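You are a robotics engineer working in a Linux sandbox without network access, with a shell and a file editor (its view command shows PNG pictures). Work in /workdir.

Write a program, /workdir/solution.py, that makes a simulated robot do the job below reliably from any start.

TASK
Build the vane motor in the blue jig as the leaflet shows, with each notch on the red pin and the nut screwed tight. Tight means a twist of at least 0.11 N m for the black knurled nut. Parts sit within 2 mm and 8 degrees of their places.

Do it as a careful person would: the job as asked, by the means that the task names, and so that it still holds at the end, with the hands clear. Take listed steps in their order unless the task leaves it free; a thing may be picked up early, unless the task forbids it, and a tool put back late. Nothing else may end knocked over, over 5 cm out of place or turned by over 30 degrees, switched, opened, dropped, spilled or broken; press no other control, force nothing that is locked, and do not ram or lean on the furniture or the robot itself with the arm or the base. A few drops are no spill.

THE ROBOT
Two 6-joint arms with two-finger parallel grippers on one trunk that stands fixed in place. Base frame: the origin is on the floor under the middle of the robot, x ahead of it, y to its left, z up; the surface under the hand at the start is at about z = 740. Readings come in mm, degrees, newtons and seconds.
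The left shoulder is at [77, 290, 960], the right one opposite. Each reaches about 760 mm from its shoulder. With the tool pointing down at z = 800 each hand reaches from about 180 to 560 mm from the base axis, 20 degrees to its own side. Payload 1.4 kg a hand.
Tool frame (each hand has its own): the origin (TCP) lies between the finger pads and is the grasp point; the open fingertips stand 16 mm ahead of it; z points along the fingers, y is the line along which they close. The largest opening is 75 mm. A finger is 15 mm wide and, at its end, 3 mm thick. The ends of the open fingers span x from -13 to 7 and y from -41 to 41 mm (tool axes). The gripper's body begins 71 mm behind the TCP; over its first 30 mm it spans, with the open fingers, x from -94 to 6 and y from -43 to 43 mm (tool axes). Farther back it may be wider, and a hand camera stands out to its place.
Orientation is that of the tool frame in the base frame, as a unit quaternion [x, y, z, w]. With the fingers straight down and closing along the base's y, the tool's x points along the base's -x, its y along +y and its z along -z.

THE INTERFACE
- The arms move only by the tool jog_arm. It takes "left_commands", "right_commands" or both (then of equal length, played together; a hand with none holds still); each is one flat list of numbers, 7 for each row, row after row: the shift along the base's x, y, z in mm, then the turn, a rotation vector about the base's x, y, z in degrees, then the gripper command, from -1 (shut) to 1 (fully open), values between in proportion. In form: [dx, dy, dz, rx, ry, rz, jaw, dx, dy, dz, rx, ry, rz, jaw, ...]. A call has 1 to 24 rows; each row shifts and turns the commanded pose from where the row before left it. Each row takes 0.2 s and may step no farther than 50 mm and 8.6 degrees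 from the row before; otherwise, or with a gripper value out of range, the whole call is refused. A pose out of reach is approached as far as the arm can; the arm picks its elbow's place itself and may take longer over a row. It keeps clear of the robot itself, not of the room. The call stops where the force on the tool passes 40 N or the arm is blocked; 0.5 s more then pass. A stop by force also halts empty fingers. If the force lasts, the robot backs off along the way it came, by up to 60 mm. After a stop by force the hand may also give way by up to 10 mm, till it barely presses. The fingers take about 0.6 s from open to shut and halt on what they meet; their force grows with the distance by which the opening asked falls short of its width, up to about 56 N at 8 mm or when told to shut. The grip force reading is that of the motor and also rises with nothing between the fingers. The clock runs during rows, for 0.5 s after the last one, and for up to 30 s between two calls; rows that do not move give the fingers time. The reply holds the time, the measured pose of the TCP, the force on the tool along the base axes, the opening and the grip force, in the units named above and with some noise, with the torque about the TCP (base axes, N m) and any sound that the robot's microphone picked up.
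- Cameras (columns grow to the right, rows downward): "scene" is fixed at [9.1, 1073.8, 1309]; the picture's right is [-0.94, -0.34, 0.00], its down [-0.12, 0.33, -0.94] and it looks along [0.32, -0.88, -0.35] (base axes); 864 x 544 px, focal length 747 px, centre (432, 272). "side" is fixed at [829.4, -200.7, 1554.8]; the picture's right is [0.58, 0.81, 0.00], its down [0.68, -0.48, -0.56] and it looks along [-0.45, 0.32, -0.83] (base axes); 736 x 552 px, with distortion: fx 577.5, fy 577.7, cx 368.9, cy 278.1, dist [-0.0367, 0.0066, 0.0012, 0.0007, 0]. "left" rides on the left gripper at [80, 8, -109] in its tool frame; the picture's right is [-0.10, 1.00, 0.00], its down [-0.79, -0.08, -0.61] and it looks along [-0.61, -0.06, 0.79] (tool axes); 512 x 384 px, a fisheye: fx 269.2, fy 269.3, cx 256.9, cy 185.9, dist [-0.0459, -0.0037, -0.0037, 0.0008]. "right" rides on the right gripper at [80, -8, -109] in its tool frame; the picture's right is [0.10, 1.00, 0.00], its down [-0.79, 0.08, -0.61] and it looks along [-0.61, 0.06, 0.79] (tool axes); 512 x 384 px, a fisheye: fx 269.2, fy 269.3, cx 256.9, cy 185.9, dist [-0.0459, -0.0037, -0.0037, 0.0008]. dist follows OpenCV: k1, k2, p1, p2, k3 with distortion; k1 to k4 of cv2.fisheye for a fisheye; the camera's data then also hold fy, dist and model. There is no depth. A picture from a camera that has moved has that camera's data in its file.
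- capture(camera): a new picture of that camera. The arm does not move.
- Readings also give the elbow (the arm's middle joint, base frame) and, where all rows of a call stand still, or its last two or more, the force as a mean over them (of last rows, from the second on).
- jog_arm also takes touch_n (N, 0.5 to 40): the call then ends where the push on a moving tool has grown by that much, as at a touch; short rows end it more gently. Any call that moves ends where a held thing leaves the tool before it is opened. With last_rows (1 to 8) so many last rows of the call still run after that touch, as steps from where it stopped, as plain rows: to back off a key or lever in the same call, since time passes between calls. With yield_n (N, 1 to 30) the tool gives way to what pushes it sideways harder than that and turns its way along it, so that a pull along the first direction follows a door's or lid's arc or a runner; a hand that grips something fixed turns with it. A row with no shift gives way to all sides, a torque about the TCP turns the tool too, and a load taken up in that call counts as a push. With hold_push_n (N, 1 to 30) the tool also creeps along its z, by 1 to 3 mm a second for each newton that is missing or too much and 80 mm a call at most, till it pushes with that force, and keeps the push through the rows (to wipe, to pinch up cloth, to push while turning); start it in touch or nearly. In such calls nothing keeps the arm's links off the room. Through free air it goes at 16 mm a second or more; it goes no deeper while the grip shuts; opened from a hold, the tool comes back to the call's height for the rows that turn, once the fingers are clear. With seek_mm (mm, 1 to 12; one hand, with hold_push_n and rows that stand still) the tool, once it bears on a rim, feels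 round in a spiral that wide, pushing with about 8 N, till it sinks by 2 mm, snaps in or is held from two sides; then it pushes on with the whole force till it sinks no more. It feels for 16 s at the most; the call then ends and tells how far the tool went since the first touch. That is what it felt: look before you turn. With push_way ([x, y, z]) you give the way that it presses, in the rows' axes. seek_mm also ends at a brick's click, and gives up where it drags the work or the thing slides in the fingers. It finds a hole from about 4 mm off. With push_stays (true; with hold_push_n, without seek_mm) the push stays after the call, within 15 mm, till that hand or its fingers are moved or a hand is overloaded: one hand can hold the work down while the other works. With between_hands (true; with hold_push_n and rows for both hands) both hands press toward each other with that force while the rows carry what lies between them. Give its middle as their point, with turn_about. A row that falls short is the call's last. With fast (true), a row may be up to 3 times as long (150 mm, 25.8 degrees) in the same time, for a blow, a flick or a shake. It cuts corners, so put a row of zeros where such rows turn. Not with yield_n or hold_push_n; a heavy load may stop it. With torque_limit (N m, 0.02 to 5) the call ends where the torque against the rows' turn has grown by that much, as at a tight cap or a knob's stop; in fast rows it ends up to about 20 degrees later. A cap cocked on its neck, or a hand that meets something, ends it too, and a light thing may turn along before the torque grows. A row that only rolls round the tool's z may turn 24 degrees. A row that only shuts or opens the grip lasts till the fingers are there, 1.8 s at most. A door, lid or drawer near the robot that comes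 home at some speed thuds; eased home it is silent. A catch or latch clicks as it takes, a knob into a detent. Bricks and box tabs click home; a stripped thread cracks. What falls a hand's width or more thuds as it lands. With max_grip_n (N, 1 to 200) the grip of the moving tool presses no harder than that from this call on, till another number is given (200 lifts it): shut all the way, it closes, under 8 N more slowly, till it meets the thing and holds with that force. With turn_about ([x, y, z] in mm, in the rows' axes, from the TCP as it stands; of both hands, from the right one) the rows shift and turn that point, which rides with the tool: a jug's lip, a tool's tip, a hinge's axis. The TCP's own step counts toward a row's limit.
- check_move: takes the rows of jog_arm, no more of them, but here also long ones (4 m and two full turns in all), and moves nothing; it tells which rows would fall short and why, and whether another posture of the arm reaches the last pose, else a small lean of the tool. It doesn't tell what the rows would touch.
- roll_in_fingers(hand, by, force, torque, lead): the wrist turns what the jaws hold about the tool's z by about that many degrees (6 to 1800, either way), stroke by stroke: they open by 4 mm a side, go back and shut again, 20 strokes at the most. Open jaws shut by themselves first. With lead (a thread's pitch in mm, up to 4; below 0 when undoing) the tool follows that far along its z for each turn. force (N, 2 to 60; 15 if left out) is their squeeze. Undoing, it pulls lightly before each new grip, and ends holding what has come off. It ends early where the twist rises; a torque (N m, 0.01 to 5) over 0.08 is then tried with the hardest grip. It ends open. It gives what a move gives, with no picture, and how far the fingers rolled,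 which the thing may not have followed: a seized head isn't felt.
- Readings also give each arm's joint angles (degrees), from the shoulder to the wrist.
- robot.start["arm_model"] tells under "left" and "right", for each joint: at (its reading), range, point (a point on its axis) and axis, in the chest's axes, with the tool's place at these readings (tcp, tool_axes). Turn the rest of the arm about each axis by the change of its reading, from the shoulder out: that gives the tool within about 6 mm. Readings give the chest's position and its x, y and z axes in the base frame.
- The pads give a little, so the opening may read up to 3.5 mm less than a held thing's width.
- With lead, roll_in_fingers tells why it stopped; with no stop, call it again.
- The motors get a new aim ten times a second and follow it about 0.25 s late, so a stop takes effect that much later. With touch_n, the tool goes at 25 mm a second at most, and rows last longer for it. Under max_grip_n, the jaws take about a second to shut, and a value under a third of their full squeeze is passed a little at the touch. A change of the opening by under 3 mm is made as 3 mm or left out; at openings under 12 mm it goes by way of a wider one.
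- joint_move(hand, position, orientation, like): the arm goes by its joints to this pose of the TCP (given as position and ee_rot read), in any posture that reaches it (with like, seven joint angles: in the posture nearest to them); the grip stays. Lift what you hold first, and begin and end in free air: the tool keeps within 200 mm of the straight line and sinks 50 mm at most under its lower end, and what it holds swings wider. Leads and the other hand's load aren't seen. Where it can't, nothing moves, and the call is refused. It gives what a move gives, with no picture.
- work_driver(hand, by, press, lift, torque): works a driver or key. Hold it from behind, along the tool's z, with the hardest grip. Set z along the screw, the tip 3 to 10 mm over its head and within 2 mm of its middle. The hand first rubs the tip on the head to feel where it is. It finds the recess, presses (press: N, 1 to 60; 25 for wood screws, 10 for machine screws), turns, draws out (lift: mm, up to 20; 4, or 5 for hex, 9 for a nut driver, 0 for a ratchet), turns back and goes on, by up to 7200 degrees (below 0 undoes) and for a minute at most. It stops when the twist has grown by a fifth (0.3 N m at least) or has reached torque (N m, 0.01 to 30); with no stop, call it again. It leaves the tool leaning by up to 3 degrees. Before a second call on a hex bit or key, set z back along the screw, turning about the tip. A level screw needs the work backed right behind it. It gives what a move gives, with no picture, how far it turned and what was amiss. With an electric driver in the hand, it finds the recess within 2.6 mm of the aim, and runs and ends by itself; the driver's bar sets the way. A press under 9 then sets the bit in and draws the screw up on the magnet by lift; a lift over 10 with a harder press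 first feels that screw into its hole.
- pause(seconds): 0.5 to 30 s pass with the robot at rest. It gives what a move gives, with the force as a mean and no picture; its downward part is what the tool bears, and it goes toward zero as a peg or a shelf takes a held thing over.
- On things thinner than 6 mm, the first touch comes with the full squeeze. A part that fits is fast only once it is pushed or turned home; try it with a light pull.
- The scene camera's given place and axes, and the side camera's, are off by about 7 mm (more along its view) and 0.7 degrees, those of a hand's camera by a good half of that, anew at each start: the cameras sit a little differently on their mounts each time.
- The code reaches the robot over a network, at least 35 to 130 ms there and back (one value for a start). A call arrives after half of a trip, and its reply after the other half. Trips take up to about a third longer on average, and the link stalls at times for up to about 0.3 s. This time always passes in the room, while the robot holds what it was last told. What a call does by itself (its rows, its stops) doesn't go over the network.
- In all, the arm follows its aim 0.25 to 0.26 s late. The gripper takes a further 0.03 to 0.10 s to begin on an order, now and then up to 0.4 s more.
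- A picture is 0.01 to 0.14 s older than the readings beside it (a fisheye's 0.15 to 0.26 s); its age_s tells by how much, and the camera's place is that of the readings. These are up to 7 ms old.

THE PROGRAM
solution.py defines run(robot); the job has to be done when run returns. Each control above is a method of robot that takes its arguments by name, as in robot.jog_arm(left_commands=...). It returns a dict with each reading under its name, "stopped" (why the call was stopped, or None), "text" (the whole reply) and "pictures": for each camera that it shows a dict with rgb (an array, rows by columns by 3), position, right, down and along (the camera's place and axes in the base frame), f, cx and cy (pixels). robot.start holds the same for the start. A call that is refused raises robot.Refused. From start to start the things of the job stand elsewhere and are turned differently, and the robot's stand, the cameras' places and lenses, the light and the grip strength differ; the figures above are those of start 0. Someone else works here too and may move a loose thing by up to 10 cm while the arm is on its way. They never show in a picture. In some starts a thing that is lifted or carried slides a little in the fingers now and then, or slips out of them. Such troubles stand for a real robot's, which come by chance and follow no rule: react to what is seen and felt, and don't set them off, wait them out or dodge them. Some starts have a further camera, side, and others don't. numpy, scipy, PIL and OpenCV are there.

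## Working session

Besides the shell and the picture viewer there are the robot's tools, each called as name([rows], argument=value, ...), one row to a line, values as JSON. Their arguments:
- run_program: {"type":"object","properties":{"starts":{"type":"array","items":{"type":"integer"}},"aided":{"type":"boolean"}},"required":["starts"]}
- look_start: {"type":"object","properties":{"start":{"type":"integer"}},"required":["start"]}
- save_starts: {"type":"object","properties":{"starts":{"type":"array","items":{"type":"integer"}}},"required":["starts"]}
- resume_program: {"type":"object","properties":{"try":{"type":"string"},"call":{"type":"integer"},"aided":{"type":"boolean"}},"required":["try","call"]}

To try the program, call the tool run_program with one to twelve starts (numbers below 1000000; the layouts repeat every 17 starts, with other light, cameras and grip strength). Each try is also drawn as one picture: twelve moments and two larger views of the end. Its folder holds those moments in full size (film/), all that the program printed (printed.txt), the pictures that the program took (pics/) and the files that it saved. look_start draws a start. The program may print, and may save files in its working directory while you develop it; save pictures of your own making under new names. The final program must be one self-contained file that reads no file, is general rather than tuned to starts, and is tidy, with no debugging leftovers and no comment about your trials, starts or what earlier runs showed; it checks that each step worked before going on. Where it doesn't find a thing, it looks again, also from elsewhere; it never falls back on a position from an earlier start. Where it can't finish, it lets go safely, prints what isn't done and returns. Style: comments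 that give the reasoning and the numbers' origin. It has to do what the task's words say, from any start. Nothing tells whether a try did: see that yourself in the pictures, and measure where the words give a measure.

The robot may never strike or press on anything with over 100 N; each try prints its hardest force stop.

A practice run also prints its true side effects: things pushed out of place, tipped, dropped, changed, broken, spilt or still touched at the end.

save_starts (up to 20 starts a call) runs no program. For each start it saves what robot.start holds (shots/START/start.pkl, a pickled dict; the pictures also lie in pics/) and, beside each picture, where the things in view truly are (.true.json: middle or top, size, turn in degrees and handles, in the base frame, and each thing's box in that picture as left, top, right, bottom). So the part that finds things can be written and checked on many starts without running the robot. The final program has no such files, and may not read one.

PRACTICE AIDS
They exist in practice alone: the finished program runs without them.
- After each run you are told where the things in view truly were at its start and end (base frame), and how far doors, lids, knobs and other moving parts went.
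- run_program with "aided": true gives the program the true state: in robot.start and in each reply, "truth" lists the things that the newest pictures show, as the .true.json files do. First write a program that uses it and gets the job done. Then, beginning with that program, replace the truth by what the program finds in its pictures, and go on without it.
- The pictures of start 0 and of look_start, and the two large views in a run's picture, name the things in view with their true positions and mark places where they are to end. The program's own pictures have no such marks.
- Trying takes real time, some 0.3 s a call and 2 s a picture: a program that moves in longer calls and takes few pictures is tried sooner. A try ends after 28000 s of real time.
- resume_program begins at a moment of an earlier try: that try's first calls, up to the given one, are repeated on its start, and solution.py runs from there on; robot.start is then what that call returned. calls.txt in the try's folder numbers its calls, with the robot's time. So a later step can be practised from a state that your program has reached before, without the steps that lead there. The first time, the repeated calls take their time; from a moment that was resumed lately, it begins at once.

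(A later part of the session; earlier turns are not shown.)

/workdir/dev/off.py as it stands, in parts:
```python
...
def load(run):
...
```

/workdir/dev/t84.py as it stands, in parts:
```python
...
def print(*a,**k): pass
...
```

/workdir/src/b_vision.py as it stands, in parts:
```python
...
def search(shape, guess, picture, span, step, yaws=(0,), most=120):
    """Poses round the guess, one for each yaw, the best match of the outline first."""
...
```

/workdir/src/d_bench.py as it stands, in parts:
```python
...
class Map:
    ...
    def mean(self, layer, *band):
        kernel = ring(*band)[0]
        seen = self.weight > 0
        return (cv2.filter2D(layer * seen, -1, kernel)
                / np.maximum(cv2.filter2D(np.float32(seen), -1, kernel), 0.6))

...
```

```bash
cd /workdir && cat src/a_geometry.py | sed -n 1,375p
```

```text
"""Builds the vane motor in the blue jig, part by part, as the leaflet shows.

The arms are soft and their readings are degrees off, while the parts fit
within half a millimetre. So every thing is located by fitting the edges of its
model to the hand cameras' pictures, each arm is calibrated on the fixed jig,
and the last tenths of a millimetre are left to light contact.

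Lengths are in mm. Poses are 4 x 4 matrices. Angles are in radians, except for
yaws, leans and the constants, which are in degrees.
"""
import itertools

import cv2
import numpy as np
from scipy.ndimage import uniform_filter1d
from scipy.spatial.transform import Rotation

TABLE = 740.0  # height of the bench top, as the task gives it
UP = np.array([0.0, 0.0, 1.0])


class Trouble(Exception):
    """A step did not work; the text says what was seen or felt."""


class Lost(Trouble):
    """The thing is neither in the fingers nor where it was."""


# ---------------------------------------------------------------- poses
# Most of these also take whole arrays of poses, so that many grips can be judged at once.

CROSS = np.cross(np.eye(3)[:, None], np.eye(3))


def skew(vector):
    return np.einsum('ijk,...j->...ik', CROSS, vector)


def rotation(vector):
    turn, angle = skew(vector), np.linalg.norm(vector, axis=-1)[..., None, None] / np.pi
    return np.eye(3) + np.sinc(angle) * turn + np.sinc(angle / 2) ** 2 / 2 * turn @ turn


def rotation_vector(matrix):
    sine = np.einsum('ijk,...kj->...i', CROSS, matrix) / 2
    angle = np.arctan2(np.linalg.norm(sine, axis=-1), (np.einsum('...ii', matrix) - 1) / 2)
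    return sine / np.sinc(angle / np.pi)[..., None]


def squared(axes):
    """The rotation whose columns are nearest to three rounded axes."""
    left, _, right = np.linalg.svd(np.transpose(axes))
    return left @ right


def pose(position=(0, 0, 0), axes=np.eye(3)):
    result = np.zeros(np.broadcast_shapes(np.shape(position)[:-1], axes.shape[:-2]) + (4, 4))
    result[..., :3, :3], result[..., :3, 3], result[..., 3, 3] = axes, position, 1
    return result


def upright(x, y, z, yaw=0.0):
    return pose((x, y, z), rotation(UP * np.radians(yaw)))


def tipped(height, degrees):
    """A frame at this height whose z axis is tipped toward +x."""
    return pose(UP * height, rotation([0, np.radians(degrees), 0]))


def inverse(frame):
    return np.linalg.inv(frame)


def carry(frame, points):
    return np.asarray(points) @ frame[:3, :3].T + frame[:3, 3]


def moved(frame, twist):
    """The frame shifted by twist[:3] and turned about its origin by twist[3:]."""
    return pose(frame[..., :3, 3] + twist[..., :3], rotation(twist[..., 3:]) @ frame[..., :3, :3])


def raised(frame, height):
    return pose(UP * height) @ frame


def gap(start, end):
    """The twist that moves one frame onto another."""
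    turn = end[..., :3, :3] @ start[..., :3, :3].swapaxes(-1, -2)
    return np.concatenate([end[..., :3, 3] - start[..., :3, 3], rotation_vector(turn)], -1)


def lever(offset):
    """Turns a twist about one point into the twist about a point that lies at this offset."""
    result = np.eye(6)
    result[:3, 3:] = -skew(offset)
    return result


def yaw_of(frame):
    return np.degrees(np.arctan2(frame[..., 1, 0] - frame[..., 0, 1], frame[..., 0, 0] + frame[..., 1, 1]))


def tilt_of(frame):
    return np.degrees(np.arccos(np.clip(frame[2, 2], -1, 1)))


def wrapped(degrees, period=360):
    return (degrees + period / 2) % period - period / 2


def ramp(value, low, high):
    """0 at low and beyond, 1 at high and beyond."""
    return np.clip((value - low) / (high - low), 0, 1)


def apart(first, second):
    """Level distance between two frames."""
    return np.linalg.norm(first[:2, 3] - second[:2, 3])


def hoop(radius, height, angles=range(0, 360, 10)):
    """Points on a level circle round the z axis."""
    angles = np.radians(angles)
    return np.c_[radius * np.cos(angles), radius * np.sin(angles), np.full(len(angles), height)]


def tool_axes(yaw, lean):
    """Fingers down with their wide side toward yaw, the tips swung forward by lean."""
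    return rotation(UP * np.radians(yaw)) @ rotation([0, np.pi - np.radians(lean), 0])


def heading(tool):
    """The yaw that tool_axes was given."""
    return yaw_of(tool * [-1, 1, -1, 1])


def spread(shift, turn):
    """Six standard deviations of a pose, from millimetres and degrees."""
    return np.r_[np.ones(3) * shift, np.ones(3) * np.radians(turn)]


# ---------------------------------------------------------------- models of the things

SPACING = 1.6  # between samples on an edge: 3 pixels at the fingertips


class Prism:
    """An upright column, round (size is a radius) or square-cornered (two sides)."""

    def __init__(self, size, foot, top, at=(0, 0), mode='add'):
        self.round = np.isscalar(size)
        self.half = size if self.round else np.array(size) / 2
        self.foot, self.top, self.at, self.mode = foot, top, np.array(at, float), mode

    def holds(self, points):
        x, y, z = points[:, 0] - self.at[0], points[:, 1] - self.at[1], points[:, 2]
        if self.round:
            within = x * x + y * y < self.half ** 2
        else:
            within = (np.abs(x) < self.half[0]) & (np.abs(y) < self.half[1])
        return within & (z > self.foot) & (z < self.top)

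    def levels(self):
        """Heights at which upright edges are sampled; too short ones are left out."""
        count = int((self.top - self.foot) / SPACING)
        return np.linspace(self.foot, self.top, count + 2)[1:-1] if count > 2 else []

    def edges(self):
        """Rows of a point and the normals of the two faces that meet in it."""
        if self.round:
            angles = np.linspace(0, 2 * np.pi, int(2 * np.pi * self.half / SPACING) + 4, False)
            rim = [(self.half * n, n) for n in np.c_[np.cos(angles), np.sin(angles)]]
        else:
            rim = [(self.half * (side * n + along * n[::-1]), side * n)
                   for n in np.eye(2) for side in (1, -1)
                   for along in np.linspace(-1, 1, int(2 * self.half @ n[::-1] / SPACING) + 3)[1:-1]]
        rows = [[*(xy + self.at), z, *n, 0, *UP] for z in (self.foot, self.top) for xy, n in rim]
        if not self.round:
            rows += [[*(self.half * [x, y] + self.at), z, 1, 0, 0, 0, 1, 0]
                     for x in (1, -1) for y in (1, -1) for z in self.levels()]
        return np.array(rows)


class Shape:
    """A thing made of prisms, with its foot at z = 0 and any notch toward +x."""

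    posture, on_side = np.eye(4), False

    def __init__(self, name, *prisms):
        self.name, self.prisms, self.standing = name, prisms, self
        rows = [prism.edges() for prism in prisms]
        source = np.repeat(np.arange(len(rows)), [len(row) for row in rows])
        points, first, second = np.split(np.concatenate(rows), 3, axis=1)
        self.low, self.high = points.min(0) - 0.1, points.max(0) + 0.1
        # A real edge has matter in one or three of the four quarters round it.
        quarters = sum(self.holds(points + 0.05 * (a * first + b * second)).astype(int)
                       for a in (1, -1) for b in (1, -1))
        painted = np.array([p.mode == 'paint' for p in prisms])[source] & (quarters == 2)
        real = (quarters % 2 == 1) | (painted & ~self.holds(points + 0.05 * UP))
        real &= (points[:, 2] > 0) | (name != 'holder')  # its white foot is lost in its own shadow
        self.points, self.tangents = points[real], np.cross(second, first)[real]
        self.source = source[real]
        self.radius = np.linalg.norm(self.points[:, :2], axis=1).max()
        # The outline is what shows from straight above, and so from most sides.
        self.outline = (self.tangents[:, 2] == 0) & (self.points[:, 2] > 1)
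        for way in ([0.1, 0, 1], [-0.1, 0, 1], [0, 0.1, 1], [0, -0.1, 1]):
            self.outline &= ~self.hides(self.points, 1e4 * np.array(way))

    def holds(self, points):
        result = ((points > self.low) & (points < self.high)).all(-1)
        near, solid = points[result], np.zeros(result.sum(), bool)
        for prism in self.prisms:
            if prism.mode != 'paint':
                solid[prism.holds(near)] = prism.mode == 'add'
        result[result] = solid
        return result

    def covers(self, points, margin=0.0):
        """Which points lie under or over the shape, or within the margin of that."""
        xy, result = points[..., :2], False
        for prism in self.prisms:
            if prism.mode == 'add' and prism.round:
                result |= np.linalg.norm(xy - prism.at, axis=-1) < prism.half + margin
            elif prism.mode == 'add':
                result |= (np.abs(xy - prism.at) < prism.half + margin).all(-1)
        return result

    def hides(self, points, eye):
        """Which points (in this shape's frame) it hides from the eye."""
        rays = eye - points
        rays /= np.linalg.norm(rays, axis=1)[:, None]
        steps = np.r_[0.3, 1, np.arange(2, 110, 1.7)]
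        return self.holds(points[:, None] + rays[:, None] * steps[:, None]).any(1)

    def seen_from(self, eye):
        """Points, tangents and prism numbers of the edges and silhouettes in view."""
        rows = [np.c_[self.points, self.tangents, self.source]]
        for number, prism in enumerate(self.prisms):
            if prism.round and prism.mode == 'add':
                way = eye[:2] - prism.at
                opening = np.arccos(min(1, prism.half / np.linalg.norm(way)))
                for angle in np.arctan2(way[1], way[0]) + np.array([opening, -opening]):
                    xy = prism.at + prism.half * np.array([np.cos(angle), np.sin(angle)])
                    rows += [[[*xy, z, *UP, number]] for z in prism.levels()]
        rows = np.concatenate(rows)
        rows = rows[~self.hides(rows[:, :3], eye)]
        return rows[:, :3], rows[:, 3:6], rows[:, 6]

    def profile(self, eye):
        """Points and tangents of the edges by which the shape is sought."""
        return self.points[self.outline], self.tangents[self.outline]


class Fallen(Shape):
    """A shape that is off its foot, until a swing about y makes the better shape of it.

    posture: the frame of the standing model. short: the degrees that the swing leaves it to tip
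    by itself. prisms: its rough bulk.
    """

    def __init__(self, standing, posture, short, better, *prisms):
        super().__init__(standing.name, *prisms)
        self.standing, self.posture, self.better = standing, posture, better
        self.on_side = abs(posture[2, 2]) < 0.7
        self.righted = posture @ inverse(better.posture)  # the better shape's frame in this one's
        # This frame after the swing, over a place.
        self.swung = pose(axes=rotation(np.radians(short) * self.righted[1, :3])) @ inverse(self.righted)

    def seen_from(self, eye):
        points, tangents, source = self.standing.seen_from(carry(inverse(self.posture), eye))
        return carry(self.posture, points), tangents @ self.posture[:3, :3].T, source

    def profile(self, eye):
        return self.seen_from(eye)[:2]


# The sizes were measured by fitting these models to pictures from many sides.
RED_PIN = (27.74, 0)
JIG = Shape(
    'jig', Prism((89, 89), 0, 5.7), Prism((133, 23), 0, 4.7),
    Prism(4.15, 4.7, 7.4, (57, 0)), Prism(4.15, 4.7, 7.4, (-57, 0)), Prism(39.7, 5.7, 23.7),
    Prism(15.6, 19.5, 23.7, mode='cut'), Prism((9.5, 9.5), 8, 19.5, mode='cut'),
    Prism(2.3, 23.7, 64, RED_PIN),
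    Prism(2.42, 23.7, 64, (-24.26, 20.55)), Prism(2.42, 23.7, 64, (-24.26, -20.55)))
BEARING = Shape('bearing', Prism(14, 0, 8), Prism(6.5, 0, 8, mode='cut'),
                Prism(11.8, 0, 8, mode='paint'), Prism(8.4, 0, 8, mode='paint'))
LOWER_PLATE = Shape('lower plate', Prism(29, 0, 10), Prism(7, 0, 10, mode='cut'),
                    Prism((8, 6.1), 0, 10, (28.6, 0), 'cut'))
UPPER_PLATE = Shape('upper plate', *LOWER_PLATE.prisms, Prism(15.6, 6, 10, mode='cut'))
CYLINDER = Shape('cylinder', Prism(29, 0, 24), Prism(22.4, 0, 24, (-2, 0), 'cut'),
                 Prism((8, 6.1), 0, 24, (28.6, 0), 'cut'))
ROTOR = Shape(
    'rotor', Prism(19.7, 26.2, 49.5),
    *(Prism((14, 4.8), 26.2, 49.5, (x, 0), 'cut') for x in (16.2, -16.2)),
    *(Prism((4.8, 14), 26.2, 49.5, (0, y), 'cut') for y in (16.2, -16.2)),
    Prism(5.9, 49.5, 62.5), Prism(3.8, 62.5, 76), Prism(5.9, 12, 26.2), Prism((8, 8), 0, 12))
VANE = Shape('vane', Prism((10, 4), 0, 23))
NUT = Shape('nut', Prism(13.4, 4.6, 16), Prism(9, 0, 4.6), Prism(4, 0, 16, mode='cut'))
PLATES = (LOWER_PLATE, UPPER_PLATE)
# A toppled rotor may lie on any side, so its model is round throughout; its thread points toward +x.
FALLEN = Fallen(Shape('rotor', ROTOR.prisms[0], *ROTOR.prisms[5:8], Prism(4.8, 0, 12)),
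                tipped(19.7, 90) @ pose(UP * -37.85), 0, ROTOR, Prism((23.3, 39.4), 0, 39.4), Prism((76, 12), 14, 26))
# It also balances on its body's rim and one end, 31 degrees off level; from there it is first laid level.
PROPPED = Fallen(FALLEN.standing, tipped(22.9, 121) @ pose(UP * -37.85), 0, FALLEN,
                 Prism((40, 39.4), 0, 45.8), Prism((70, 12), 0, 45.8))
# A nut that has dropped may lie on its knurl or its face. So low over the bench the hand
# has room for a swing of 80 degrees; from there the nut tips the rest of the way.
LYING = Fallen(NUT, tipped(13.4, 90) @ pose(UP * -10.3), 10, NUT, Prism((16, 26.8), 0, 26.8))
UPTURNED = {NUT: Fallen(NUT, tipped(16, 180), 10, LYING, Prism(13.4, 0, 16))}
# A vane that has dropped lies on its face. It is stood up by its narrow sides; it would topple from 10 degrees on.
FLAT = Fallen(VANE, tipped(2, 90) @ upright(0, 0, -11.5, 90), 4, VANE, Prism((23, 10), 0, 4))
# A plate that has landed on the wrong face is stood on its rim, and from there laid over.
ON_RIM = {plate: Fallen(plate, tipped(29, 90) @ pose(UP * -5), 15, plate, Prism((10, 58), 0, 58)) for plate in PLATES}
UPTURNED |= {plate: Fallen(plate, tipped(10, 180), 0, ON_RIM[plate], Prism(29, 0, 10)) for plate in PLATES}
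HOLDER = Shape('holder', Prism((192, 48), 0, 10.7, (29, 0)), Prism((48, 48), 0, 32.7, (101, 0)),
               Prism(6.5, 10, 32.7, (101, 0), 'cut'))
BOSS, NOTCH = 1, 2  # the numbers of those prisms in their shapes
VANE_SLOTS = (-51, -17, 17, 51)  # along the holder; each vane stands across it, 4 mm over its foot


class Thing:
    """A shape and where it is believed to be; for a vane in the holder, also its slot."""

    def __init__(self, shape, frame, slot=None):
        self.shape, self.frame, self.slot = shape, frame, slot
        self.balked = []      # the headings of grips that have failed on it
        self.strayed = False  # once it has been lost, it may lie any way up


TIPS = np.array([[7, 0, 16], [-6, 0, 16]])  # the ends of the fingertips' edge, in the tool frame


class Fingers:
    """The gripper at one opening, in the tool frame, as measured in its own pictures."""

    DEPTHS = [-16, 0, 8, 12, 20, 35, 52]                 # behind the TCP
    THICK = [2.8, 5.6, 6.9, 7.7, 11.05, 17.2, 24.5]
    BACK = [-6, -21, -29, -33, -41, -60, -96]            # the wide side's edge
    FRONT = 7                                            # the flat side, toward the camera

    def __init__(self, opening):
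        self.half = opening / 2

    def corners(self, side):
        return np.array([[x, side * (self.half + y), -depth]
                         for depth, thick, back in zip(self.DEPTHS, self.THICK, self.BACK)
                         for x, y in ((self.FRONT, 0), (self.FRONT, thick), (back, 0))])

    def clearance(self, points):
        """About how far the nearest of the points is from fingers, body, camera and its rod."""
        x, y, depth = points[..., 0], np.abs(points[..., 1]) - self.half, -points[..., 2]
        finger = np.max([x - self.FRONT, 0.7 * (np.interp(depth, self.DEPTHS, self.BACK) - x),
                         -y, y - np.interp(depth, self.DEPTHS, self.THICK), -16 - depth], axis=0)
        body = np.max([50 - depth, x - 10, -98 - x, y + self.half - 46 - 19 * (depth > 98)], axis=0)
        camera = (np.abs((points - [87, 0, -118]) @ rotation([0, -0.66, 0])) - [24, 26, 14]).max(-1)
        rod = np.max([110 - depth, x - 105, -x, y + self.half - 22], axis=0)
        return np.min([finger, body, camera, rod], axis=(0, -1))

    def seen_from(self, eye):
        """The silhouettes: the flat side's outer edge, the inner face's far edge, the tip."""
        rows = []
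        for side in (1, -1):
            outer = np.arange(-14.5, 42, 1.5)
            outer = np.c_[0 * outer + self.FRONT,
                          side * (self.half + np.interp(outer, self.DEPTHS, self.THICK)), -outer]
            inner = np.linspace([-12, side * (self.half + 0.7), 11], [-40, side * (self.half + 0.7), -30], 25)
            tip = np.linspace([7, side * (self.half + 1.2), 16], [7, side * (self.half + 1.8), 16], 8)
            rows += [np.c_[line, np.gradient(line, axis=0)] for line in (outer, inner, tip)]
        rows = np.concatenate(rows)
        return rows[:, :3], rows[:, 3:] / np.linalg.norm(rows[:, 3:], axis=1)[:, None], 0 * rows[:, 0]
```

```bash
cd /workdir && cat > dev/t96.py <<'E'
"""final radius of each vane against how it was put in"""
import re,glob,sys,numpy as np,ast
rows=[]
for run in sorted(r for a in sys.argv[1:] for r in glob.glob('runs/'+a+'*')):
    try: T=open(run+'/trace.txt').read()
    except: continue
    blocks=T.split('\n== ')
    axis=None
    for b in blocks:
        m=re.search(r'placed.*\[\(\[(\S+), (\S+), (\S+)\]',b)
        if b.startswith('rotor') and m: axis=np.array([float(m[1]),float(m[2])])
    if axis is None: continue
    seen=[]
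    for b in blocks:
        if not b.startswith('vane call'): continue
        h=re.match(r'vane call (\d+) (\w+) \((\S+), (\S+)\).* to \[\s*(\S+)\s+(\S+)\s+(\S+)\s*\] yaws \[(\S+), (\S+)\]',b)
        P=re.findall(r'placed \d+ \S+ \[[^\]]*\] (\[.*\])',b)
        pk=re.findall(r'(?:peck|lower) \[([^\]]*)\]',b)
        if not P or not pk or not h: continue
        L=ast.literal_eval(P[-1]); new=[v for v in L if all(np.hypot(v[0][0]-s[0],v[0][1]-s[1])>6 for s in seen)]
        if len(new)!=1: continue
        v=new[0]; seen.append(v[0]); d=np.array(v[0][:2])-axis
        az=np.degrees(np.arctan2(d[1],d[0])); rel=(float(h[9])-az+180)%360-180
        miss=np.array(pk[-1].split(),float); sign=1
        rows.append((run[5:],h[2],int(h[3]),int(h[4]),round(az/90)*90%360,round(rel/180)%2,np.hypot(*d).round(1),v[0][2],v[2],miss[:3].tolist(),miss[4],len(pk)))
import pickle; pickle.dump(rows,open('/tmp/vanes.pkl','wb'))
print(len(rows))
import collections
G=collections.defaultdict(list)
for r in rows: G[r[4]].append(r[6])
for k in sorted(G): print(k,len(G[k]),np.mean(G[k]).round(2),sorted(collections.Counter(np.round(G[k]).astype(int).tolist()).items()))
G=collections.defaultdict(list)
for r in rows: G[r[4],r[5],r[1],r[2],r[3]].append(r[6])
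for k in sorted(G): print(k,len(G[k]),np.mean(G[k]).round(1),max(G[k]))
E
python3 dev/t96.py 04 05
```

```text
94
0 23 14.35 [(14, 18), (15, 3), (16, 1), (17, 1)]
90 24 14.79 [(14, 10), (15, 10), (16, 3), (17, 1)]
180 23 16.43 [(15, 3), (16, 9), (17, 10), (19, 1)]
270 24 14.88 [(14, 12), (15, 6), (16, 3), (17, 3)]
(0, 0, 'left', 0, 3) 10 14.3 17.0
(0, 0, 'left', 0, 6) 1 15.0 15.0
(0, 0, 'left', 8, 6) 5 14.4 16.0
(0, 0, 'left', 16, 6) 5 14.2 15.0
(0, 0, 'right', 16, 6) 2 14.5 15.0
(90, 0, 'left', 0, 3) 19 15.0 17.0
(90, 0, 'right', 8, 3) 3 14.0 14.0
(90, 0, 'right', 16, 6) 1 14.0 14.0
(90, 1, 'left', 24, -3) 1 14.0 14.0
(180, 0, 'right', -8, 6) 2 15.0 15.0
(180, 1, 'left', 24, -5) 8 17.0 19.0
(180, 1, 'left', 24, -3) 1 15.0 15.0
(180, 1, 'left', 30, -5) 1 17.0 17.0
(180, 1, 'right', 24, -5) 3 16.3 17.0
(180, 1, 'right', 30, -5) 5 16.4 17.0
(180, 1, 'right', 36, -3) 3 16.3 17.0
(270, 0, 'left', 0, 3) 11 14.3 15.0
(270, 0, 'left', 0, 6) 1 14.0 14.0
(270, 0, 'left', 8, 6) 5 15.4 17.0
(270, 0, 'left', 16, 6) 2 14.5 15.0
(270, 0, 'right', 0, 6) 1 15.0 15.0
(270, 1, 'right', 30, -5) 2 16.0 17.0
(270, 1, 'right', 36, -5) 2 16.5 17.0
```

```bash
cd /workdir && python3 - <<'E'
import pickle
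rows=pickle.load(open('/tmp/vanes.pkl','rb'))
for r in sorted(rows,key=lambda r:(r[5],r[6])):
    if r[5]==1 or r[6]>15.4: print(r)
E
```

```text
('045_start247', 'left', 0, 3, 90, 0, np.float64(16.0), 785.0, 0, [-0.4, -1.0, 17.8], np.float64(0.0), 1)
('045_start250', 'left', 0, 3, 90, 0, np.float64(16.0), 785.0, 0, [-0.1, 0.2, 18.7], np.float64(-0.1), 2)
('050_start264', 'left', 0, 3, 90, 0, np.float64(16.0), 785.0, 0, [-1.2, -0.7, 17.9], np.float64(0.9), 1)
('050_start269', 'left', 8, 6, 270, 0, np.float64(16.0), 785.0, 0, [-0.1, 1.1, 18.8], np.float64(0.0), 1)
('050_start272', 'left', 8, 6, 0, 0, np.float64(16.0), 785.0, 0, [0.3, 0.5, 19.3], np.float64(0.3), 3)
('050_start273', 'left', 8, 6, 270, 0, np.float64(16.0), 785.0, 0, [0.3, 1.1, 17.8], np.float64(-1.0), 1)
('047_start254', 'left', 0, 3, 0, 0, np.float64(17.0), 785.0, 0, [1.5, -0.3, 18.1], np.float64(-0.7), 1)
('050_start263', 'left', 0, 3, 90, 0, np.float64(17.0), 785.0, 0, [-0.7, 0.0, 17.2], np.float64(-0.0), 2)
('050_start267', 'left', 8, 6, 270, 0, np.float64(17.0), 786.0, 0, [0.1, -0.1, 9.0], np.float64(-0.2), 3)
('050_start269', 'left', 24, -3, 90, 1, np.float64(14.0), 785.0, 0, [1.7, 0.2, 19.2], np.float64(0.1), 5)
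('047_start262', 'right', 30, -5, 270, 1, np.float64(15.0), 785.0, 0, [-0.1, -1.6, 18.7], np.float64(-0.2), 2)
('050_start271', 'left', 24, -3, 180, 1, np.float64(15.0), 785.0, 0, [0.6, -0.2, 17.5], np.float64(-1.2), 1)
('045_start247', 'right', 24, -5, 180, 1, np.float64(16.0), 786.0, 0, [0.0, -0.2, 15.3], np.float64(-0.0), 2)
('045_start249', 'left', 24, -5, 180, 1, np.float64(16.0), 785.0, 0, [0.4, 0.1, 16.1], np.float64(-0.2), 2)
('046_start245', 'right', 30, -5, 180, 1, np.float64(16.0), 785.0, 0, [-0.2, -0.0, 18.1], np.float64(0.9), 8)
('047_start255', 'right', 36, -3, 180, 1, np.float64(16.0), 785.0, 0, [0.3, -0.2, 15.5], np.float64(0.1), 2)
('050_start263', 'right', 30, -5, 180, 1, np.float64(16.0), 785.0, 0, [0.4, -1.4, 13.0], np.float64(0.4), 2)
('050_start264', 'right', 24, -5, 180, 1, np.float64(16.0), 785.0, 0, [0.2, 0.5, 19.3], np.float64(0.1), 2)
('050_start267', 'left', 24, -5, 180, 1, np.float64(16.0), 785.0, 0, [1.8, 0.4, 18.6], np.float64(-0.7), 1)
('050_start270', 'right', 30, -5, 180, 1, np.float64(16.0), 785.0, 0, [0.5, 0.2, 18.8], np.float64(-0.1), 2)
('050_start272', 'right', 36, -5, 270, 1, np.float64(16.0), 785.0, 0, [0.6, 0.1, 15.7], np.float64(-0.2), 2)
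('050_start273', 'right', 36, -3, 180, 1, np.float64(16.0), 785.0, 0, [1.1, 0.1, 17.3], np.float64(-0.0), 2)
('045_start240', 'right', 24, -5, 180, 1, np.float64(17.0), 785.0, 0, [-0.5, -1.2, 19.3], np.float64(0.5), 1)
('045_start243', 'left', 24, -5, 180, 1, np.float64(17.0), 785.0, 0, [1.6, -0.4, 17.0], np.float64(-1.5), 1)
('045_start250', 'left', 24, -5, 180, 1, np.float64(17.0), 785.0, 0, [1.5, -0.2, 17.8], np.float64(-0.8), 1)
('046_start245', 'right', 30, -5, 270, 1, np.float64(17.0), 785.0, 0, [-0.0, -0.4, 15.9], np.float64(0.1), 2)
('047_start251', 'left', 24, -5, 180, 1, np.float64(17.0), 785.0, 0, [1.1, 0.5, 18.1], np.float64(-0.6), 1)
('047_start254', 'left', 30, -5, 180, 1, np.float64(17.0), 785.0, 0, [0.3, -0.3, 18.0], np.float64(-0.9), 1)
('047_start255', 'right', 36, -5, 270, 1, np.float64(17.0), 785.0, 0, [-1.1, 0.6, 16.9], np.float64(0.6), 1)
('047_start261', 'right', 30, -5, 180, 1, np.float64(17.0), 785.0, 0, [-0.5, 0.3, 16.0], np.float64(-0.0), 2)
('047_start262', 'right', 30, -5, 180, 1, np.float64(17.0), 785.0, 0, [-0.5, -0.3, 16.1], np.float64(0.1), 2)
('050_start268', 'left', 24, -5, 180, 1, np.float64(17.0), 785.0, 0, [1.1, 0.4, 17.4], np.float64(-0.8), 1)
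('050_start269', 'left', 24, -5, 180, 1, np.float64(17.0), 785.0, 0, [2.5, 0.1, 15.3], np.float64(-1.5), 1)
('050_start272', 'right', 36, -3, 180, 1, np.float64(17.0), 785.0, 0, [-1.0, -0.7, 18.3], np.float64(0.9), 1)
('047_start260', 'left', 24, -5, 180, 1, np.float64(19.0), 785.0, 0, [1.8, -0.6, 17.4], np.float64(-1.1), 1)
```

```bash
cd /workdir && ls runs/050_start263/pics | head -8; ls runs/050_start263/pics | wc -l; sed -n 155,215p runs/050_start263/trace.txt | cut -c1-240
```

```text
000_left.json
000_left.png
000_right.json
000_right.png
000_scene.json
000_scene.png
000_side.json
000_side.png
248
  peck [-1.6 -0.4 20.3 -0.4  0.6 -0.2] [-3.2, 1.7, 0.2]
  lower [ 0.3 -0.3 17.2 -0.1 -0.  -0.1] [3.4, -1.2, 0.9]
   jig 457 0.91 [-0.3 -1.   0.2  0.1 -0.1 -0.2] tilt 0.54
   rotor 185 0.87 [-0.1  0.3 -0.  -0.  -0.   0.4]
   jig 481 0.84 [-0.5  0.2  0.3 -0.1  0.1 -0. ] tilt 0.46
   rotor 183 0.89 [-0.  -0.1 -0.1 -0.  -0.   0. ]
  placed 8 0.53 [0. 0. 0. 0. 0. 0.] [([465.0, 101.0, 785.0], -179.0, 0)]
== vane call 146 left (0, 6)  cost 1.2 at [432. -17.] to [444.  95. 774.] yaws [76, -88]
   check holder 485 0.94 [-1.  -1.  -0.2 -0.4  0.2 -0.3] z 741.8 notch 0.91
   check holder 504 0.94 [-0.5 -0.1 -0.4 -0.4  0.1 -0. ] z 741.4 notch 0.91
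   at [0.4 0.  1.3] [0.  0.1 0.1]
   gripped 3.0 51.4
   check holder 494 0.95 [ 0.7  0.6  0.8 -0.5  0.3  0.2] z 742.2 notch 0.91
   jig 418 0.93 [ 0.9 -0.4  0.1 -0.3 -0.1 -0.1] tilt 0.32
   rotor 184 0.88 [-0.2 -0.3  0.  -0.  -0.  -0. ]
   jig 457 0.94 [ 0.1 -0.1  0.4 -0.  -0.1  0.1] tilt 0.41
   rotor 186 0.87 [ 0.  -0.  -0.1 -0.  -0.  -0.1]
  over 23.3 [ 1.  -0.3 28.8 -0.1  0.1  0.2] [0. 0.]  
  peck [-1.  -1.1 18.9 -0.7  0.9 -0.1] [-2.6, 1.3, 0.6]
   jig 467 0.92 [-0.7 -0.   0.1  0.1  0.1 -0. ] tilt 0.29
   rotor 180 0.85 [-0.1  0.1 -0.  -0.  -0.  -0.9]
   jig 470 0.88 [-0.2 -0.2  0.8  0.3  0.  -0.2] tilt 0.08
   rotor 182 0.8 [ 0.1  0.3 -0.1 -0.  -0.   0.3]
  placed 8 0.53 [0. 0. 0. 0. 0. 0.] [([465.0, 101.0, 785.0], 180.0, 0), ([449.0, 86.0, 785.0], 90.0, 0)]
== vane call 163 left (0, 3)  cost 1.4 at [398.  -9.] to [443. 125. 774.] yaws [-104, 91]
   check holder 461 0.97 [ 0.9  0.6  1.2  0.4 -0.2 -0.2] z 743.5 notch 0.91
   check holder 464 0.94 [-0.6 -0.4 -0.1  0.2 -0.3 -0. ] z 743.4 notch 0.91
   at [ 0.5 -0.3  0.6] [0.2 0.1 0. ]
   gripped 3.0 50.6
   check holder 444 0.94 [-0.1  0.4  0.5  0.4 -0.2  0. ] z 743.8 notch 0.91
   jig 474 0.92 [-0.4 -0.8 -0.9  0.4 -0.1 -0. ] tilt 0.44
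   rotor 162 0.84 [-0.   0.3  0.  -0.  -0.  -0.4]
   jig 481 0.89 [-1.2 -1.7 -0.1  0.2 -0.1 -0.2] tilt 0.64
   rotor 180 0.83 [ 0.2  0.   0.  -0.  -0.  -0. ]
  over 23.3 [-1.9  1.2 28.8 -0.  -0.1  0.1] [0. 0.]  
  peck [-0.2 -0.7 20.  -0.5 -0.6  0.1] [0.1, 0.3, 2.5]
  lower [-0.7  0.  17.2  0.  -0.   0.2] [0.5, 1.1, 0.5]
   jig 498 0.88 [ 0.1 -0.9  0.5  0.  -0.1  0. ] tilt 0.72
   rotor 182 0.83 [ 0.   0.1  0.  -0.   0.   0.2]
   jig 506 0.86 [0.3 0.7 0.2 0.1 0.  0. ] tilt 0.77
   rotor 185 0.75 [ 0.   0.1  0.   0.  -0.   0.3]
  placed 7 0.47 [0. 0. 0. 0. 0. 0.] [([465.0, 101.0, 785.0], 180.0, 0), ([449.0, 86.0, 785.0], 90.0, 0), ([450.0, 117.0, 785.0], 89.0, 0)]
== vane call 181 right (30, -5)  cost 4.5 at [497. -34.] to [429. 110. 774.] yaws [75, 1]
   check holder 428 0.97 [-0.9  6.  -5.4 -0.3  0.8  0.9] z 738.5 notch 0.91
   check holder 446 0.96 [ 0.5  1.   0.5 -0.2  0.6 -0. ] z 738.9 notch 0.91
   at [ 0.  -1.8  2.8] [ 0.  -0.2 -0.1]
   gripped 3.0 50.8
   check holder 391 0.97 [ 1.8 -1.1  0.3 -0.1  0.6 -0.2] z 739.2 notch 0.9
   jig 551 0.92 [-2.   2.8  1.5  0.1  0.2  0.2] tilt 0.21
   rotor 125 0.9 [-0.3 -0.5 -0.1  0.  -0.  -0.6]
   jig 542 0.93 [ 0.3  0.4  0.2  0.1 -0.1  0. ] tilt 0.26
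   rotor 91 0.91 [-0.1  0.  -0.1 -0.   0.  -0.2]
  over 23.3 [-0.2 -1.7 26.9 -0.5  0.5  0.1] [0. 0.]  
  peck [ 0.9 -1.1 21.4 -0.3  0.7  0.1] [-2.2, -2.6, 1.4]
  lower [ 0.4 -1.4 13.  -0.   0.4 -0.1] [3.8, 4.0, -0.5]
   jig 528 0.91 [ 0.6 -0.7  0.5  0.1 -0.  -0.1] tilt 0.34
   rotor 44 0.86 [-0.1 -0.4 -0.1  0.  -0.   1.7]
   jig 528 0.92 [ 1.2 -1.5 -0.4 -0.   0.1 -0.1] tilt 0.31
   rotor 154 0.84 [ 0.1 -0.  -0.   0.   0.  -0.7]
  placed 15 1.0 [0. 0. 0. 0. 0. 0.] [([434.0, 100.0, 785.0], 179.0, 0), ([465.0, 100.0, 785.0], -180.0, 0), ([450.0, 86.0, 785.0], 90.0, 0), ([450.0, 117.0, 785.0], 89.0, 0)]
== upper plate call 199 left (24, 3.0)  cost 2.8 at [482. 244.] to [444. 110. 798.] yaws [41, -71]
```

```bash
cd /workdir && cat > dev/t97.py <<'E'
"""true radius of the held vane through its insertion"""
import re,glob,sys,numpy as np,pickle
for run in sorted(r for a in sys.argv[1:] for r in glob.glob('runs/'+a+'*')):
    try: T=open(run+'/trace.txt').read(); s,log,notes=pickle.load(open(run+'/log.pkl','rb'))
    except: continue
    heads=[(int(m[2]),m[0]) for m in re.finditer(r'== (\w[\w ]*?) call (\d+).*',T)]
    axis=None
    for n,k,r in log:
        for t in r.get('truth') or []:
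            if 'rotor' in t['name'] and t['centre'][2]==786: axis=np.array(t['centre'][:2])
    if axis is None: continue
    for (c,h),(c2,_) in zip(heads,heads[1:]):
        if not h.startswith('== vane call'): continue
        m=re.match(r'== vane call (\d+) (\w+) \((\S+), (\S+)\).* yaws \[(\S+), (\S+)\]',h)
        out=[];seen=None;first=True
        for n,k,r in log[c:c2]:
            tr=r.get('truth')
            if n!='capture' or not tr: continue
            V=[t for t in tr if 'vane' in t['name'] and np.hypot(*(np.array(t['centre'][:2])-axis))<25]
            hi=[t for t in V if t['centre'][2]>787]
            if hi: seen=hi[0]; out.append('%.1f@%d t%d'%(np.hypot(*(np.array(seen['centre'][:2])-axis)),seen['centre'][2]-785,seen['tilt']))
            elif seen:
                lo=[t for t in V if np.hypot(*(np.array(t['centre'][:2])-seen['centre'][:2]))<6]
                if lo: out.append('-> %.1f'%np.hypot(*(np.array(lo[0]['centre'][:2])-axis))); break
        print(run[5:],m[2][0],m[3],m[4],'|',' '.join(out[-6:]))
    del log
E
python3 dev/t97.py 050 047 | sort -k4,4n -k3,3n
```

```text
047_start251 l 24 -5 | 17.1@39 t0 17.0@28 t0 17.0@20 t1 -> 17.0
047_start252 l 24 -5 | 18.0@44 t0 18.0@34 t1 18.0@21 t0 -> 18.0
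047_start258 r 24 -5 | 14.1@38 t0 17.0@28 t1 16.0@17 t0 -> 15.0
047_start260 l 24 -5 | 17.0@38 t0 17.0@28 t0 18.0@18 t1 -> 19.0
050_start264 r 24 -5 | 13.2@39 t0 16.0@30 t0 16.0@21 t0 -> 16.0
050_start265 l 24 -5 | 17.3@40 t1 16.0@30 t0 17.0@19 t1 -> 17.0
050_start266 l 24 -5 | 17.1@40 t0 15.0@30 t0 16.0@19 t1 -> 17.0
050_start267 l 24 -5 | 18.4@38 t0 18.0@27 t0 17.0@19 t0 -> 16.0
050_start268 l 24 -5 | 17.1@40 t1 17.0@27 t0 17.0@19 t1 -> 17.0
050_start269 l 24 -5 | 18.0@38 t0 15.0@30 t0 17.0@17 t1 -> 17.0
050_start271 l 24 -5 | 
050_start274 r 24 -5 | 14.1@40 t2 15.0@29 t1 17.0@19 t0 -> 17.0
047_start253 r 30 -5 | 14.3@44 t1 14.3@44 t1 17.1@25 t0 17.1@25 t0 17.0@16 t0 -> 16.0
047_start254 l 30 -5 | 16.1@40 t1 18.0@28 t1 17.0@20 t1 -> 17.0
047_start258 r 30 -5 | 17.1@43 t0 16.0@31 t0 17.0@20 t0 -> 17.0
047_start261 r 30 -5 | 15.1@40 t0 18.0@30 t0 17.0@16 t0 -> 17.0
047_start262 r 30 -5 | 14.1@42 t0 16.0@29 t0 17.0@16 t0 -> 17.0
047_start262 r 30 -5 | 18.0@44 t1 17.0@30 t0 15.0@19 t1 -> 15.0
050_start263 r 30 -5 | 12.0@40 t2 16.0@27 t1 16.0@13 t1 -> 16.0
050_start270 r 30 -5 | 14.3@43 t1 16.0@27 t1 16.0@27 t1 16.0@19 t1 16.0@20 t1 -> 16.0
047_start255 r 36 -5 | 17.0@42 t0 18.0@25 t0 18.0@25 t0 17.0@19 t0 17.0@19 t0 -> 17.0
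047_start256 r 36 -5 | 18.1@45 t1 18.0@25 t0 18.0@25 t0 17.0@19 t0 17.0@19 t0 -> 17.0
050_start272 r 36 -5 | 17.1@37 t0 17.1@36 t0 17.0@30 t0 17.0@30 t0 16.0@17 t1 -> 16.0
050_start273 r 16 -3 | 
047_start252 l 24 -3 | 12.0@43 t0 14.0@29 t0 15.0@17 t1 -> 15.0
050_start265 l 24 -3 | 15.0@23 t2 12.0@24 t3 12.0@24 t3 12.0@24 t3 15.0@18 t1 -> 15.0
050_start269 l 24 -3 | 13.0@24 t1 13.2@24 t1 13.0@24 t1 13.0@24 t1 14.0@20 t1 -> 14.0
050_start271 l 24 -3 | 15.0@39 t0 16.0@28 t0 16.0@18 t1 -> 15.0
047_start255 r 36 -3 | 14.0@42 t0 15.0@28 t0 16.0@16 t0 -> 16.0
047_start256 r 36 -3 | 16.0@21 t0 16.0@21 t0 16.0@19 t0 16.0@19 t0 16.0@19 t0 -> 16.0
050_start272 r 36 -3 | 15.3@39 t0 15.1@32 t0 17.0@19 t1 -> 17.0
050_start273 r 36 -3 | 12.2@44 t0 14.0@28 t1 14.0@28 t1 16.0@18 t1 16.0@18 t1 -> 16.0
050_start265 r -8 3 | 15.0@41 t1 14.0@31 t1 15.0@16 t0 -> 15.0
047_start251 l 0 3 | 14.0@40 t0 15.0@30 t1 14.1@24 t0 15.0@20 t0 -> 15.0
047_start251 l 0 3 | 14.0@40 t1 16.1@31 t1 14.0@18 t0 -> 14.0
047_start251 l 0 3 | 17.1@40 t0 16.0@28 t0 15.0@17 t1 -> 15.0
047_start252 r 0 3 | 
047_start253 l 0 3 | 14.1@38 t0 14.0@29 t0 15.0@17 t1 -> 15.0
047_start254 l 0 3 | 13.0@24 t1 13.0@24 t0 13.0@24 t0 12.0@24 t0 15.0@19 t1 -> 15.0
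047_start254 l 0 3 | 14.0@41 t1 14.0@29 t1 14.0@19 t1 -> 17.0
047_start254 l 0 3 | 15.0@41 t0 15.0@28 t0 14.0@18 t1 -> 14.0
047_start255 l 0 3 | 14.0@44 t1 15.0@29 t0 14.0@22 t0 -> 14.0
047_start255 r 0 3 | 
047_start259 l 0 3 | 14.0@37 t0 13.0@26 t0 14.0@18 t0 -> 14.0
047_start259 l 0 3 | 15.5@38 t1 15.0@27 t1 14.0@17 t1 -> 15.0
047_start260 l 0 3 | 14.9@38 t1 13.3@27 t1 15.0@26 t0 14.0@17 t1 -> 14.0
047_start260 l 0 3 | 15.1@41 t0 16.1@30 t0 14.0@21 t1 -> 14.0
047_start260 l 0 3 | 16.0@38 t0 16.0@28 t0 15.0@18 t1 -> 15.0
047_start261 l 0 3 | 14.3@38 t0 15.0@29 t1 13.0@24 t0 15.0@18 t1 -> 15.0
047_start262 l 0 3 | 14.9@37 t0 14.3@28 t0 15.0@20 t0 -> 15.0
050_start263 l 0 3 | 16.0@37 t0 17.0@28 t1 17.0@17 t1 -> 17.0
050_start264 l 0 3 | 13.0@37 t0 14.0@29 t0 14.0@16 t1 -> 14.0
050_start264 l 0 3 | 14.1@38 t0 15.0@29 t0 15.0@18 t1 -> 16.0
050_start264 l 0 3 | 17.3@36 t1 15.1@29 t0 14.0@17 t1 -> 14.0
050_start267 l 0 3 | 14.0@26 t4 15.0@23 t4 14.0@24 t4 13.0@27 t3 14.0@13 t3 -> 14.0
050_start268 l 0 3 | 14.0@21 t2 15.0@23 t1 16.0@23 t1 14.1@24 t2 14.0@20 t2 -> 14.0
050_start268 l 0 3 | 14.0@39 t1 14.0@28 t1 14.0@19 t0 -> 14.0
050_start268 l 0 3 | 17.1@42 t0 15.0@27 t0 15.0@17 t0 -> 15.0
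050_start270 l 0 3 | 15.0@39 t1 16.3@28 t1 14.0@20 t1 -> 14.0
050_start271 l 0 3 | 14.0@39 t0 14.0@30 t0 14.0@24 t1 15.0@18 t0 -> 15.0
050_start271 l 0 3 | 14.0@40 t0 14.0@30 t0 14.0@18 t0 -> 14.0
050_start271 l 0 3 | 16.0@41 t0 15.0@28 t1 14.0@18 t1 -> 14.0
050_start272 l 0 3 | 15.1@39 t0 15.0@28 t0 15.0@17 t1 -> 15.0
050_start273 l 0 3 | 16.0@43 t1 17.0@31 t1 15.0@21 t1 -> 15.0
047_start258 r 8 3 | 14.0@31 t0 13.0@24 t1 13.0@24 t1 16.0@22 t0 16.0@22 t0 -> 16.0
047_start259 r 8 3 | 12.0@36 t1 14.0@31 t0 14.0@31 t0 14.0@19 t0 14.0@19 t0 -> 14.0
050_start266 r 8 3 | 14.0@39 t0 15.1@31 t1 15.1@31 t1 14.0@20 t1 14.0@19 t1 -> 15.0
047_start259 r -8 6 | 16.3@38 t0 16.0@28 t0 15.0@19 t1 -> 15.0
050_start266 r -8 6 | 16.0@39 t0 16.0@27 t0 16.0@18 t1 -> 17.0
050_start263 l 0 6 | 14.0@35 t1 12.0@24 t1 14.1@25 t0 16.0@17 t0 -> 15.0
050_start263 l 0 6 | 17.0@38 t0 16.0@28 t0 14.0@18 t1 -> 14.0
050_start274 r 0 6 | 18.0@41 t0 15.0@27 t1 16.0@17 t1 -> 17.0
047_start252 l 8 6 | 16.1@36 t0 17.0@29 t1 14.0@19 t0 -> 14.0
047_start253 l 8 6 | 15.1@42 t1 14.0@29 t0 14.0@20 t1 -> 15.0
047_start255 l 8 6 | 
047_start256 l 8 6 | 15.0@30 t0 13.0@24 t0 13.0@24 t0 13.0@24 t0 14.0@17 t0 -> 15.0
047_start261 l 8 6 | 19.6@27 t1 15.0@21 t1 15.0@21 t1 14.0@11 t1 14.0@11 t1 -> 14.0
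047_start262 l 8 6 | 12.0@40 t0 13.0@26 t0 14.0@16 t0 -> 14.0
050_start267 l 8 6 | 16.0@27 t1 16.0@27 t1 17.0@12 t1 17.0@12 t1 17.0@12 t1 -> 17.0
050_start269 l 8 6 | 15.0@41 t1 14.3@26 t1 15.0@20 t1 -> 16.0
050_start270 l 8 6 | 14.0@42 t1 14.0@32 t1 14.0@18 t1 -> 14.0
050_start272 l 8 6 | 13.0@24 t2 13.0@24 t2 13.0@24 t2 14.0@20 t2 14.0@20 t2 -> 16.0
050_start273 l 8 6 | 17.0@37 t0 17.0@28 t0 17.0@28 t0 16.0@20 t1 16.0@20 t1 -> 16.0
047_start252 l 16 6 | 13.3@40 t1 14.0@29 t1 14.0@20 t1 -> 15.0
047_start253 l 16 6 | 16.0@39 t0 16.1@27 t0 15.0@17 t1 -> 15.0
047_start256 l 16 6 | 13.2@39 t0 13.0@27 t0 14.0@16 t1 -> 14.0
047_start258 r 16 6 | 16.1@42 t1 14.0@32 t1 13.0@24 t1 14.0@20 t1 -> 14.0
047_start261 l 16 6 | 9.0@38 t1 17.0@35 t1 15.0@15 t1 -> 15.0
050_start266 r 16 6 | 15.0@41 t1 15.0@29 t1 14.0@15 t0 -> 14.0
050_start267 l 16 6 | 14.3@40 t0 13.0@26 t1 16.0@21 t1 16.0@18 t1 16.0@18 t1 -> 14.0
050_start269 l 16 6 | 14.3@42 t1 12.0@26 t1 14.0@19 t0 -> 14.0
050_start270 l 16 6 | 15.0@39 t0 14.0@27 t1 14.0@20 t1 -> 14.0
050_start273 l 16 6 | 14.6@44 t1 14.0@35 t1 14.0@21 t1 -> 14.0
050_start274 r 16 6 | 13.2@45 t1 14.0@30 t1 14.0@29 t1 14.0@19 t1 14.0@19 t1 -> 14.0
050_start274 r 16 6 | 15.3@42 t0 15.3@42 t0 14.0@31 t0 14.0@17 t1 -> 15.0
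050_start265 r 24 6 | 16.3@43 t0 13.0@30 t0 13.0@30 t0 14.0@20 t0 14.0@20 t0 -> 14.0
```

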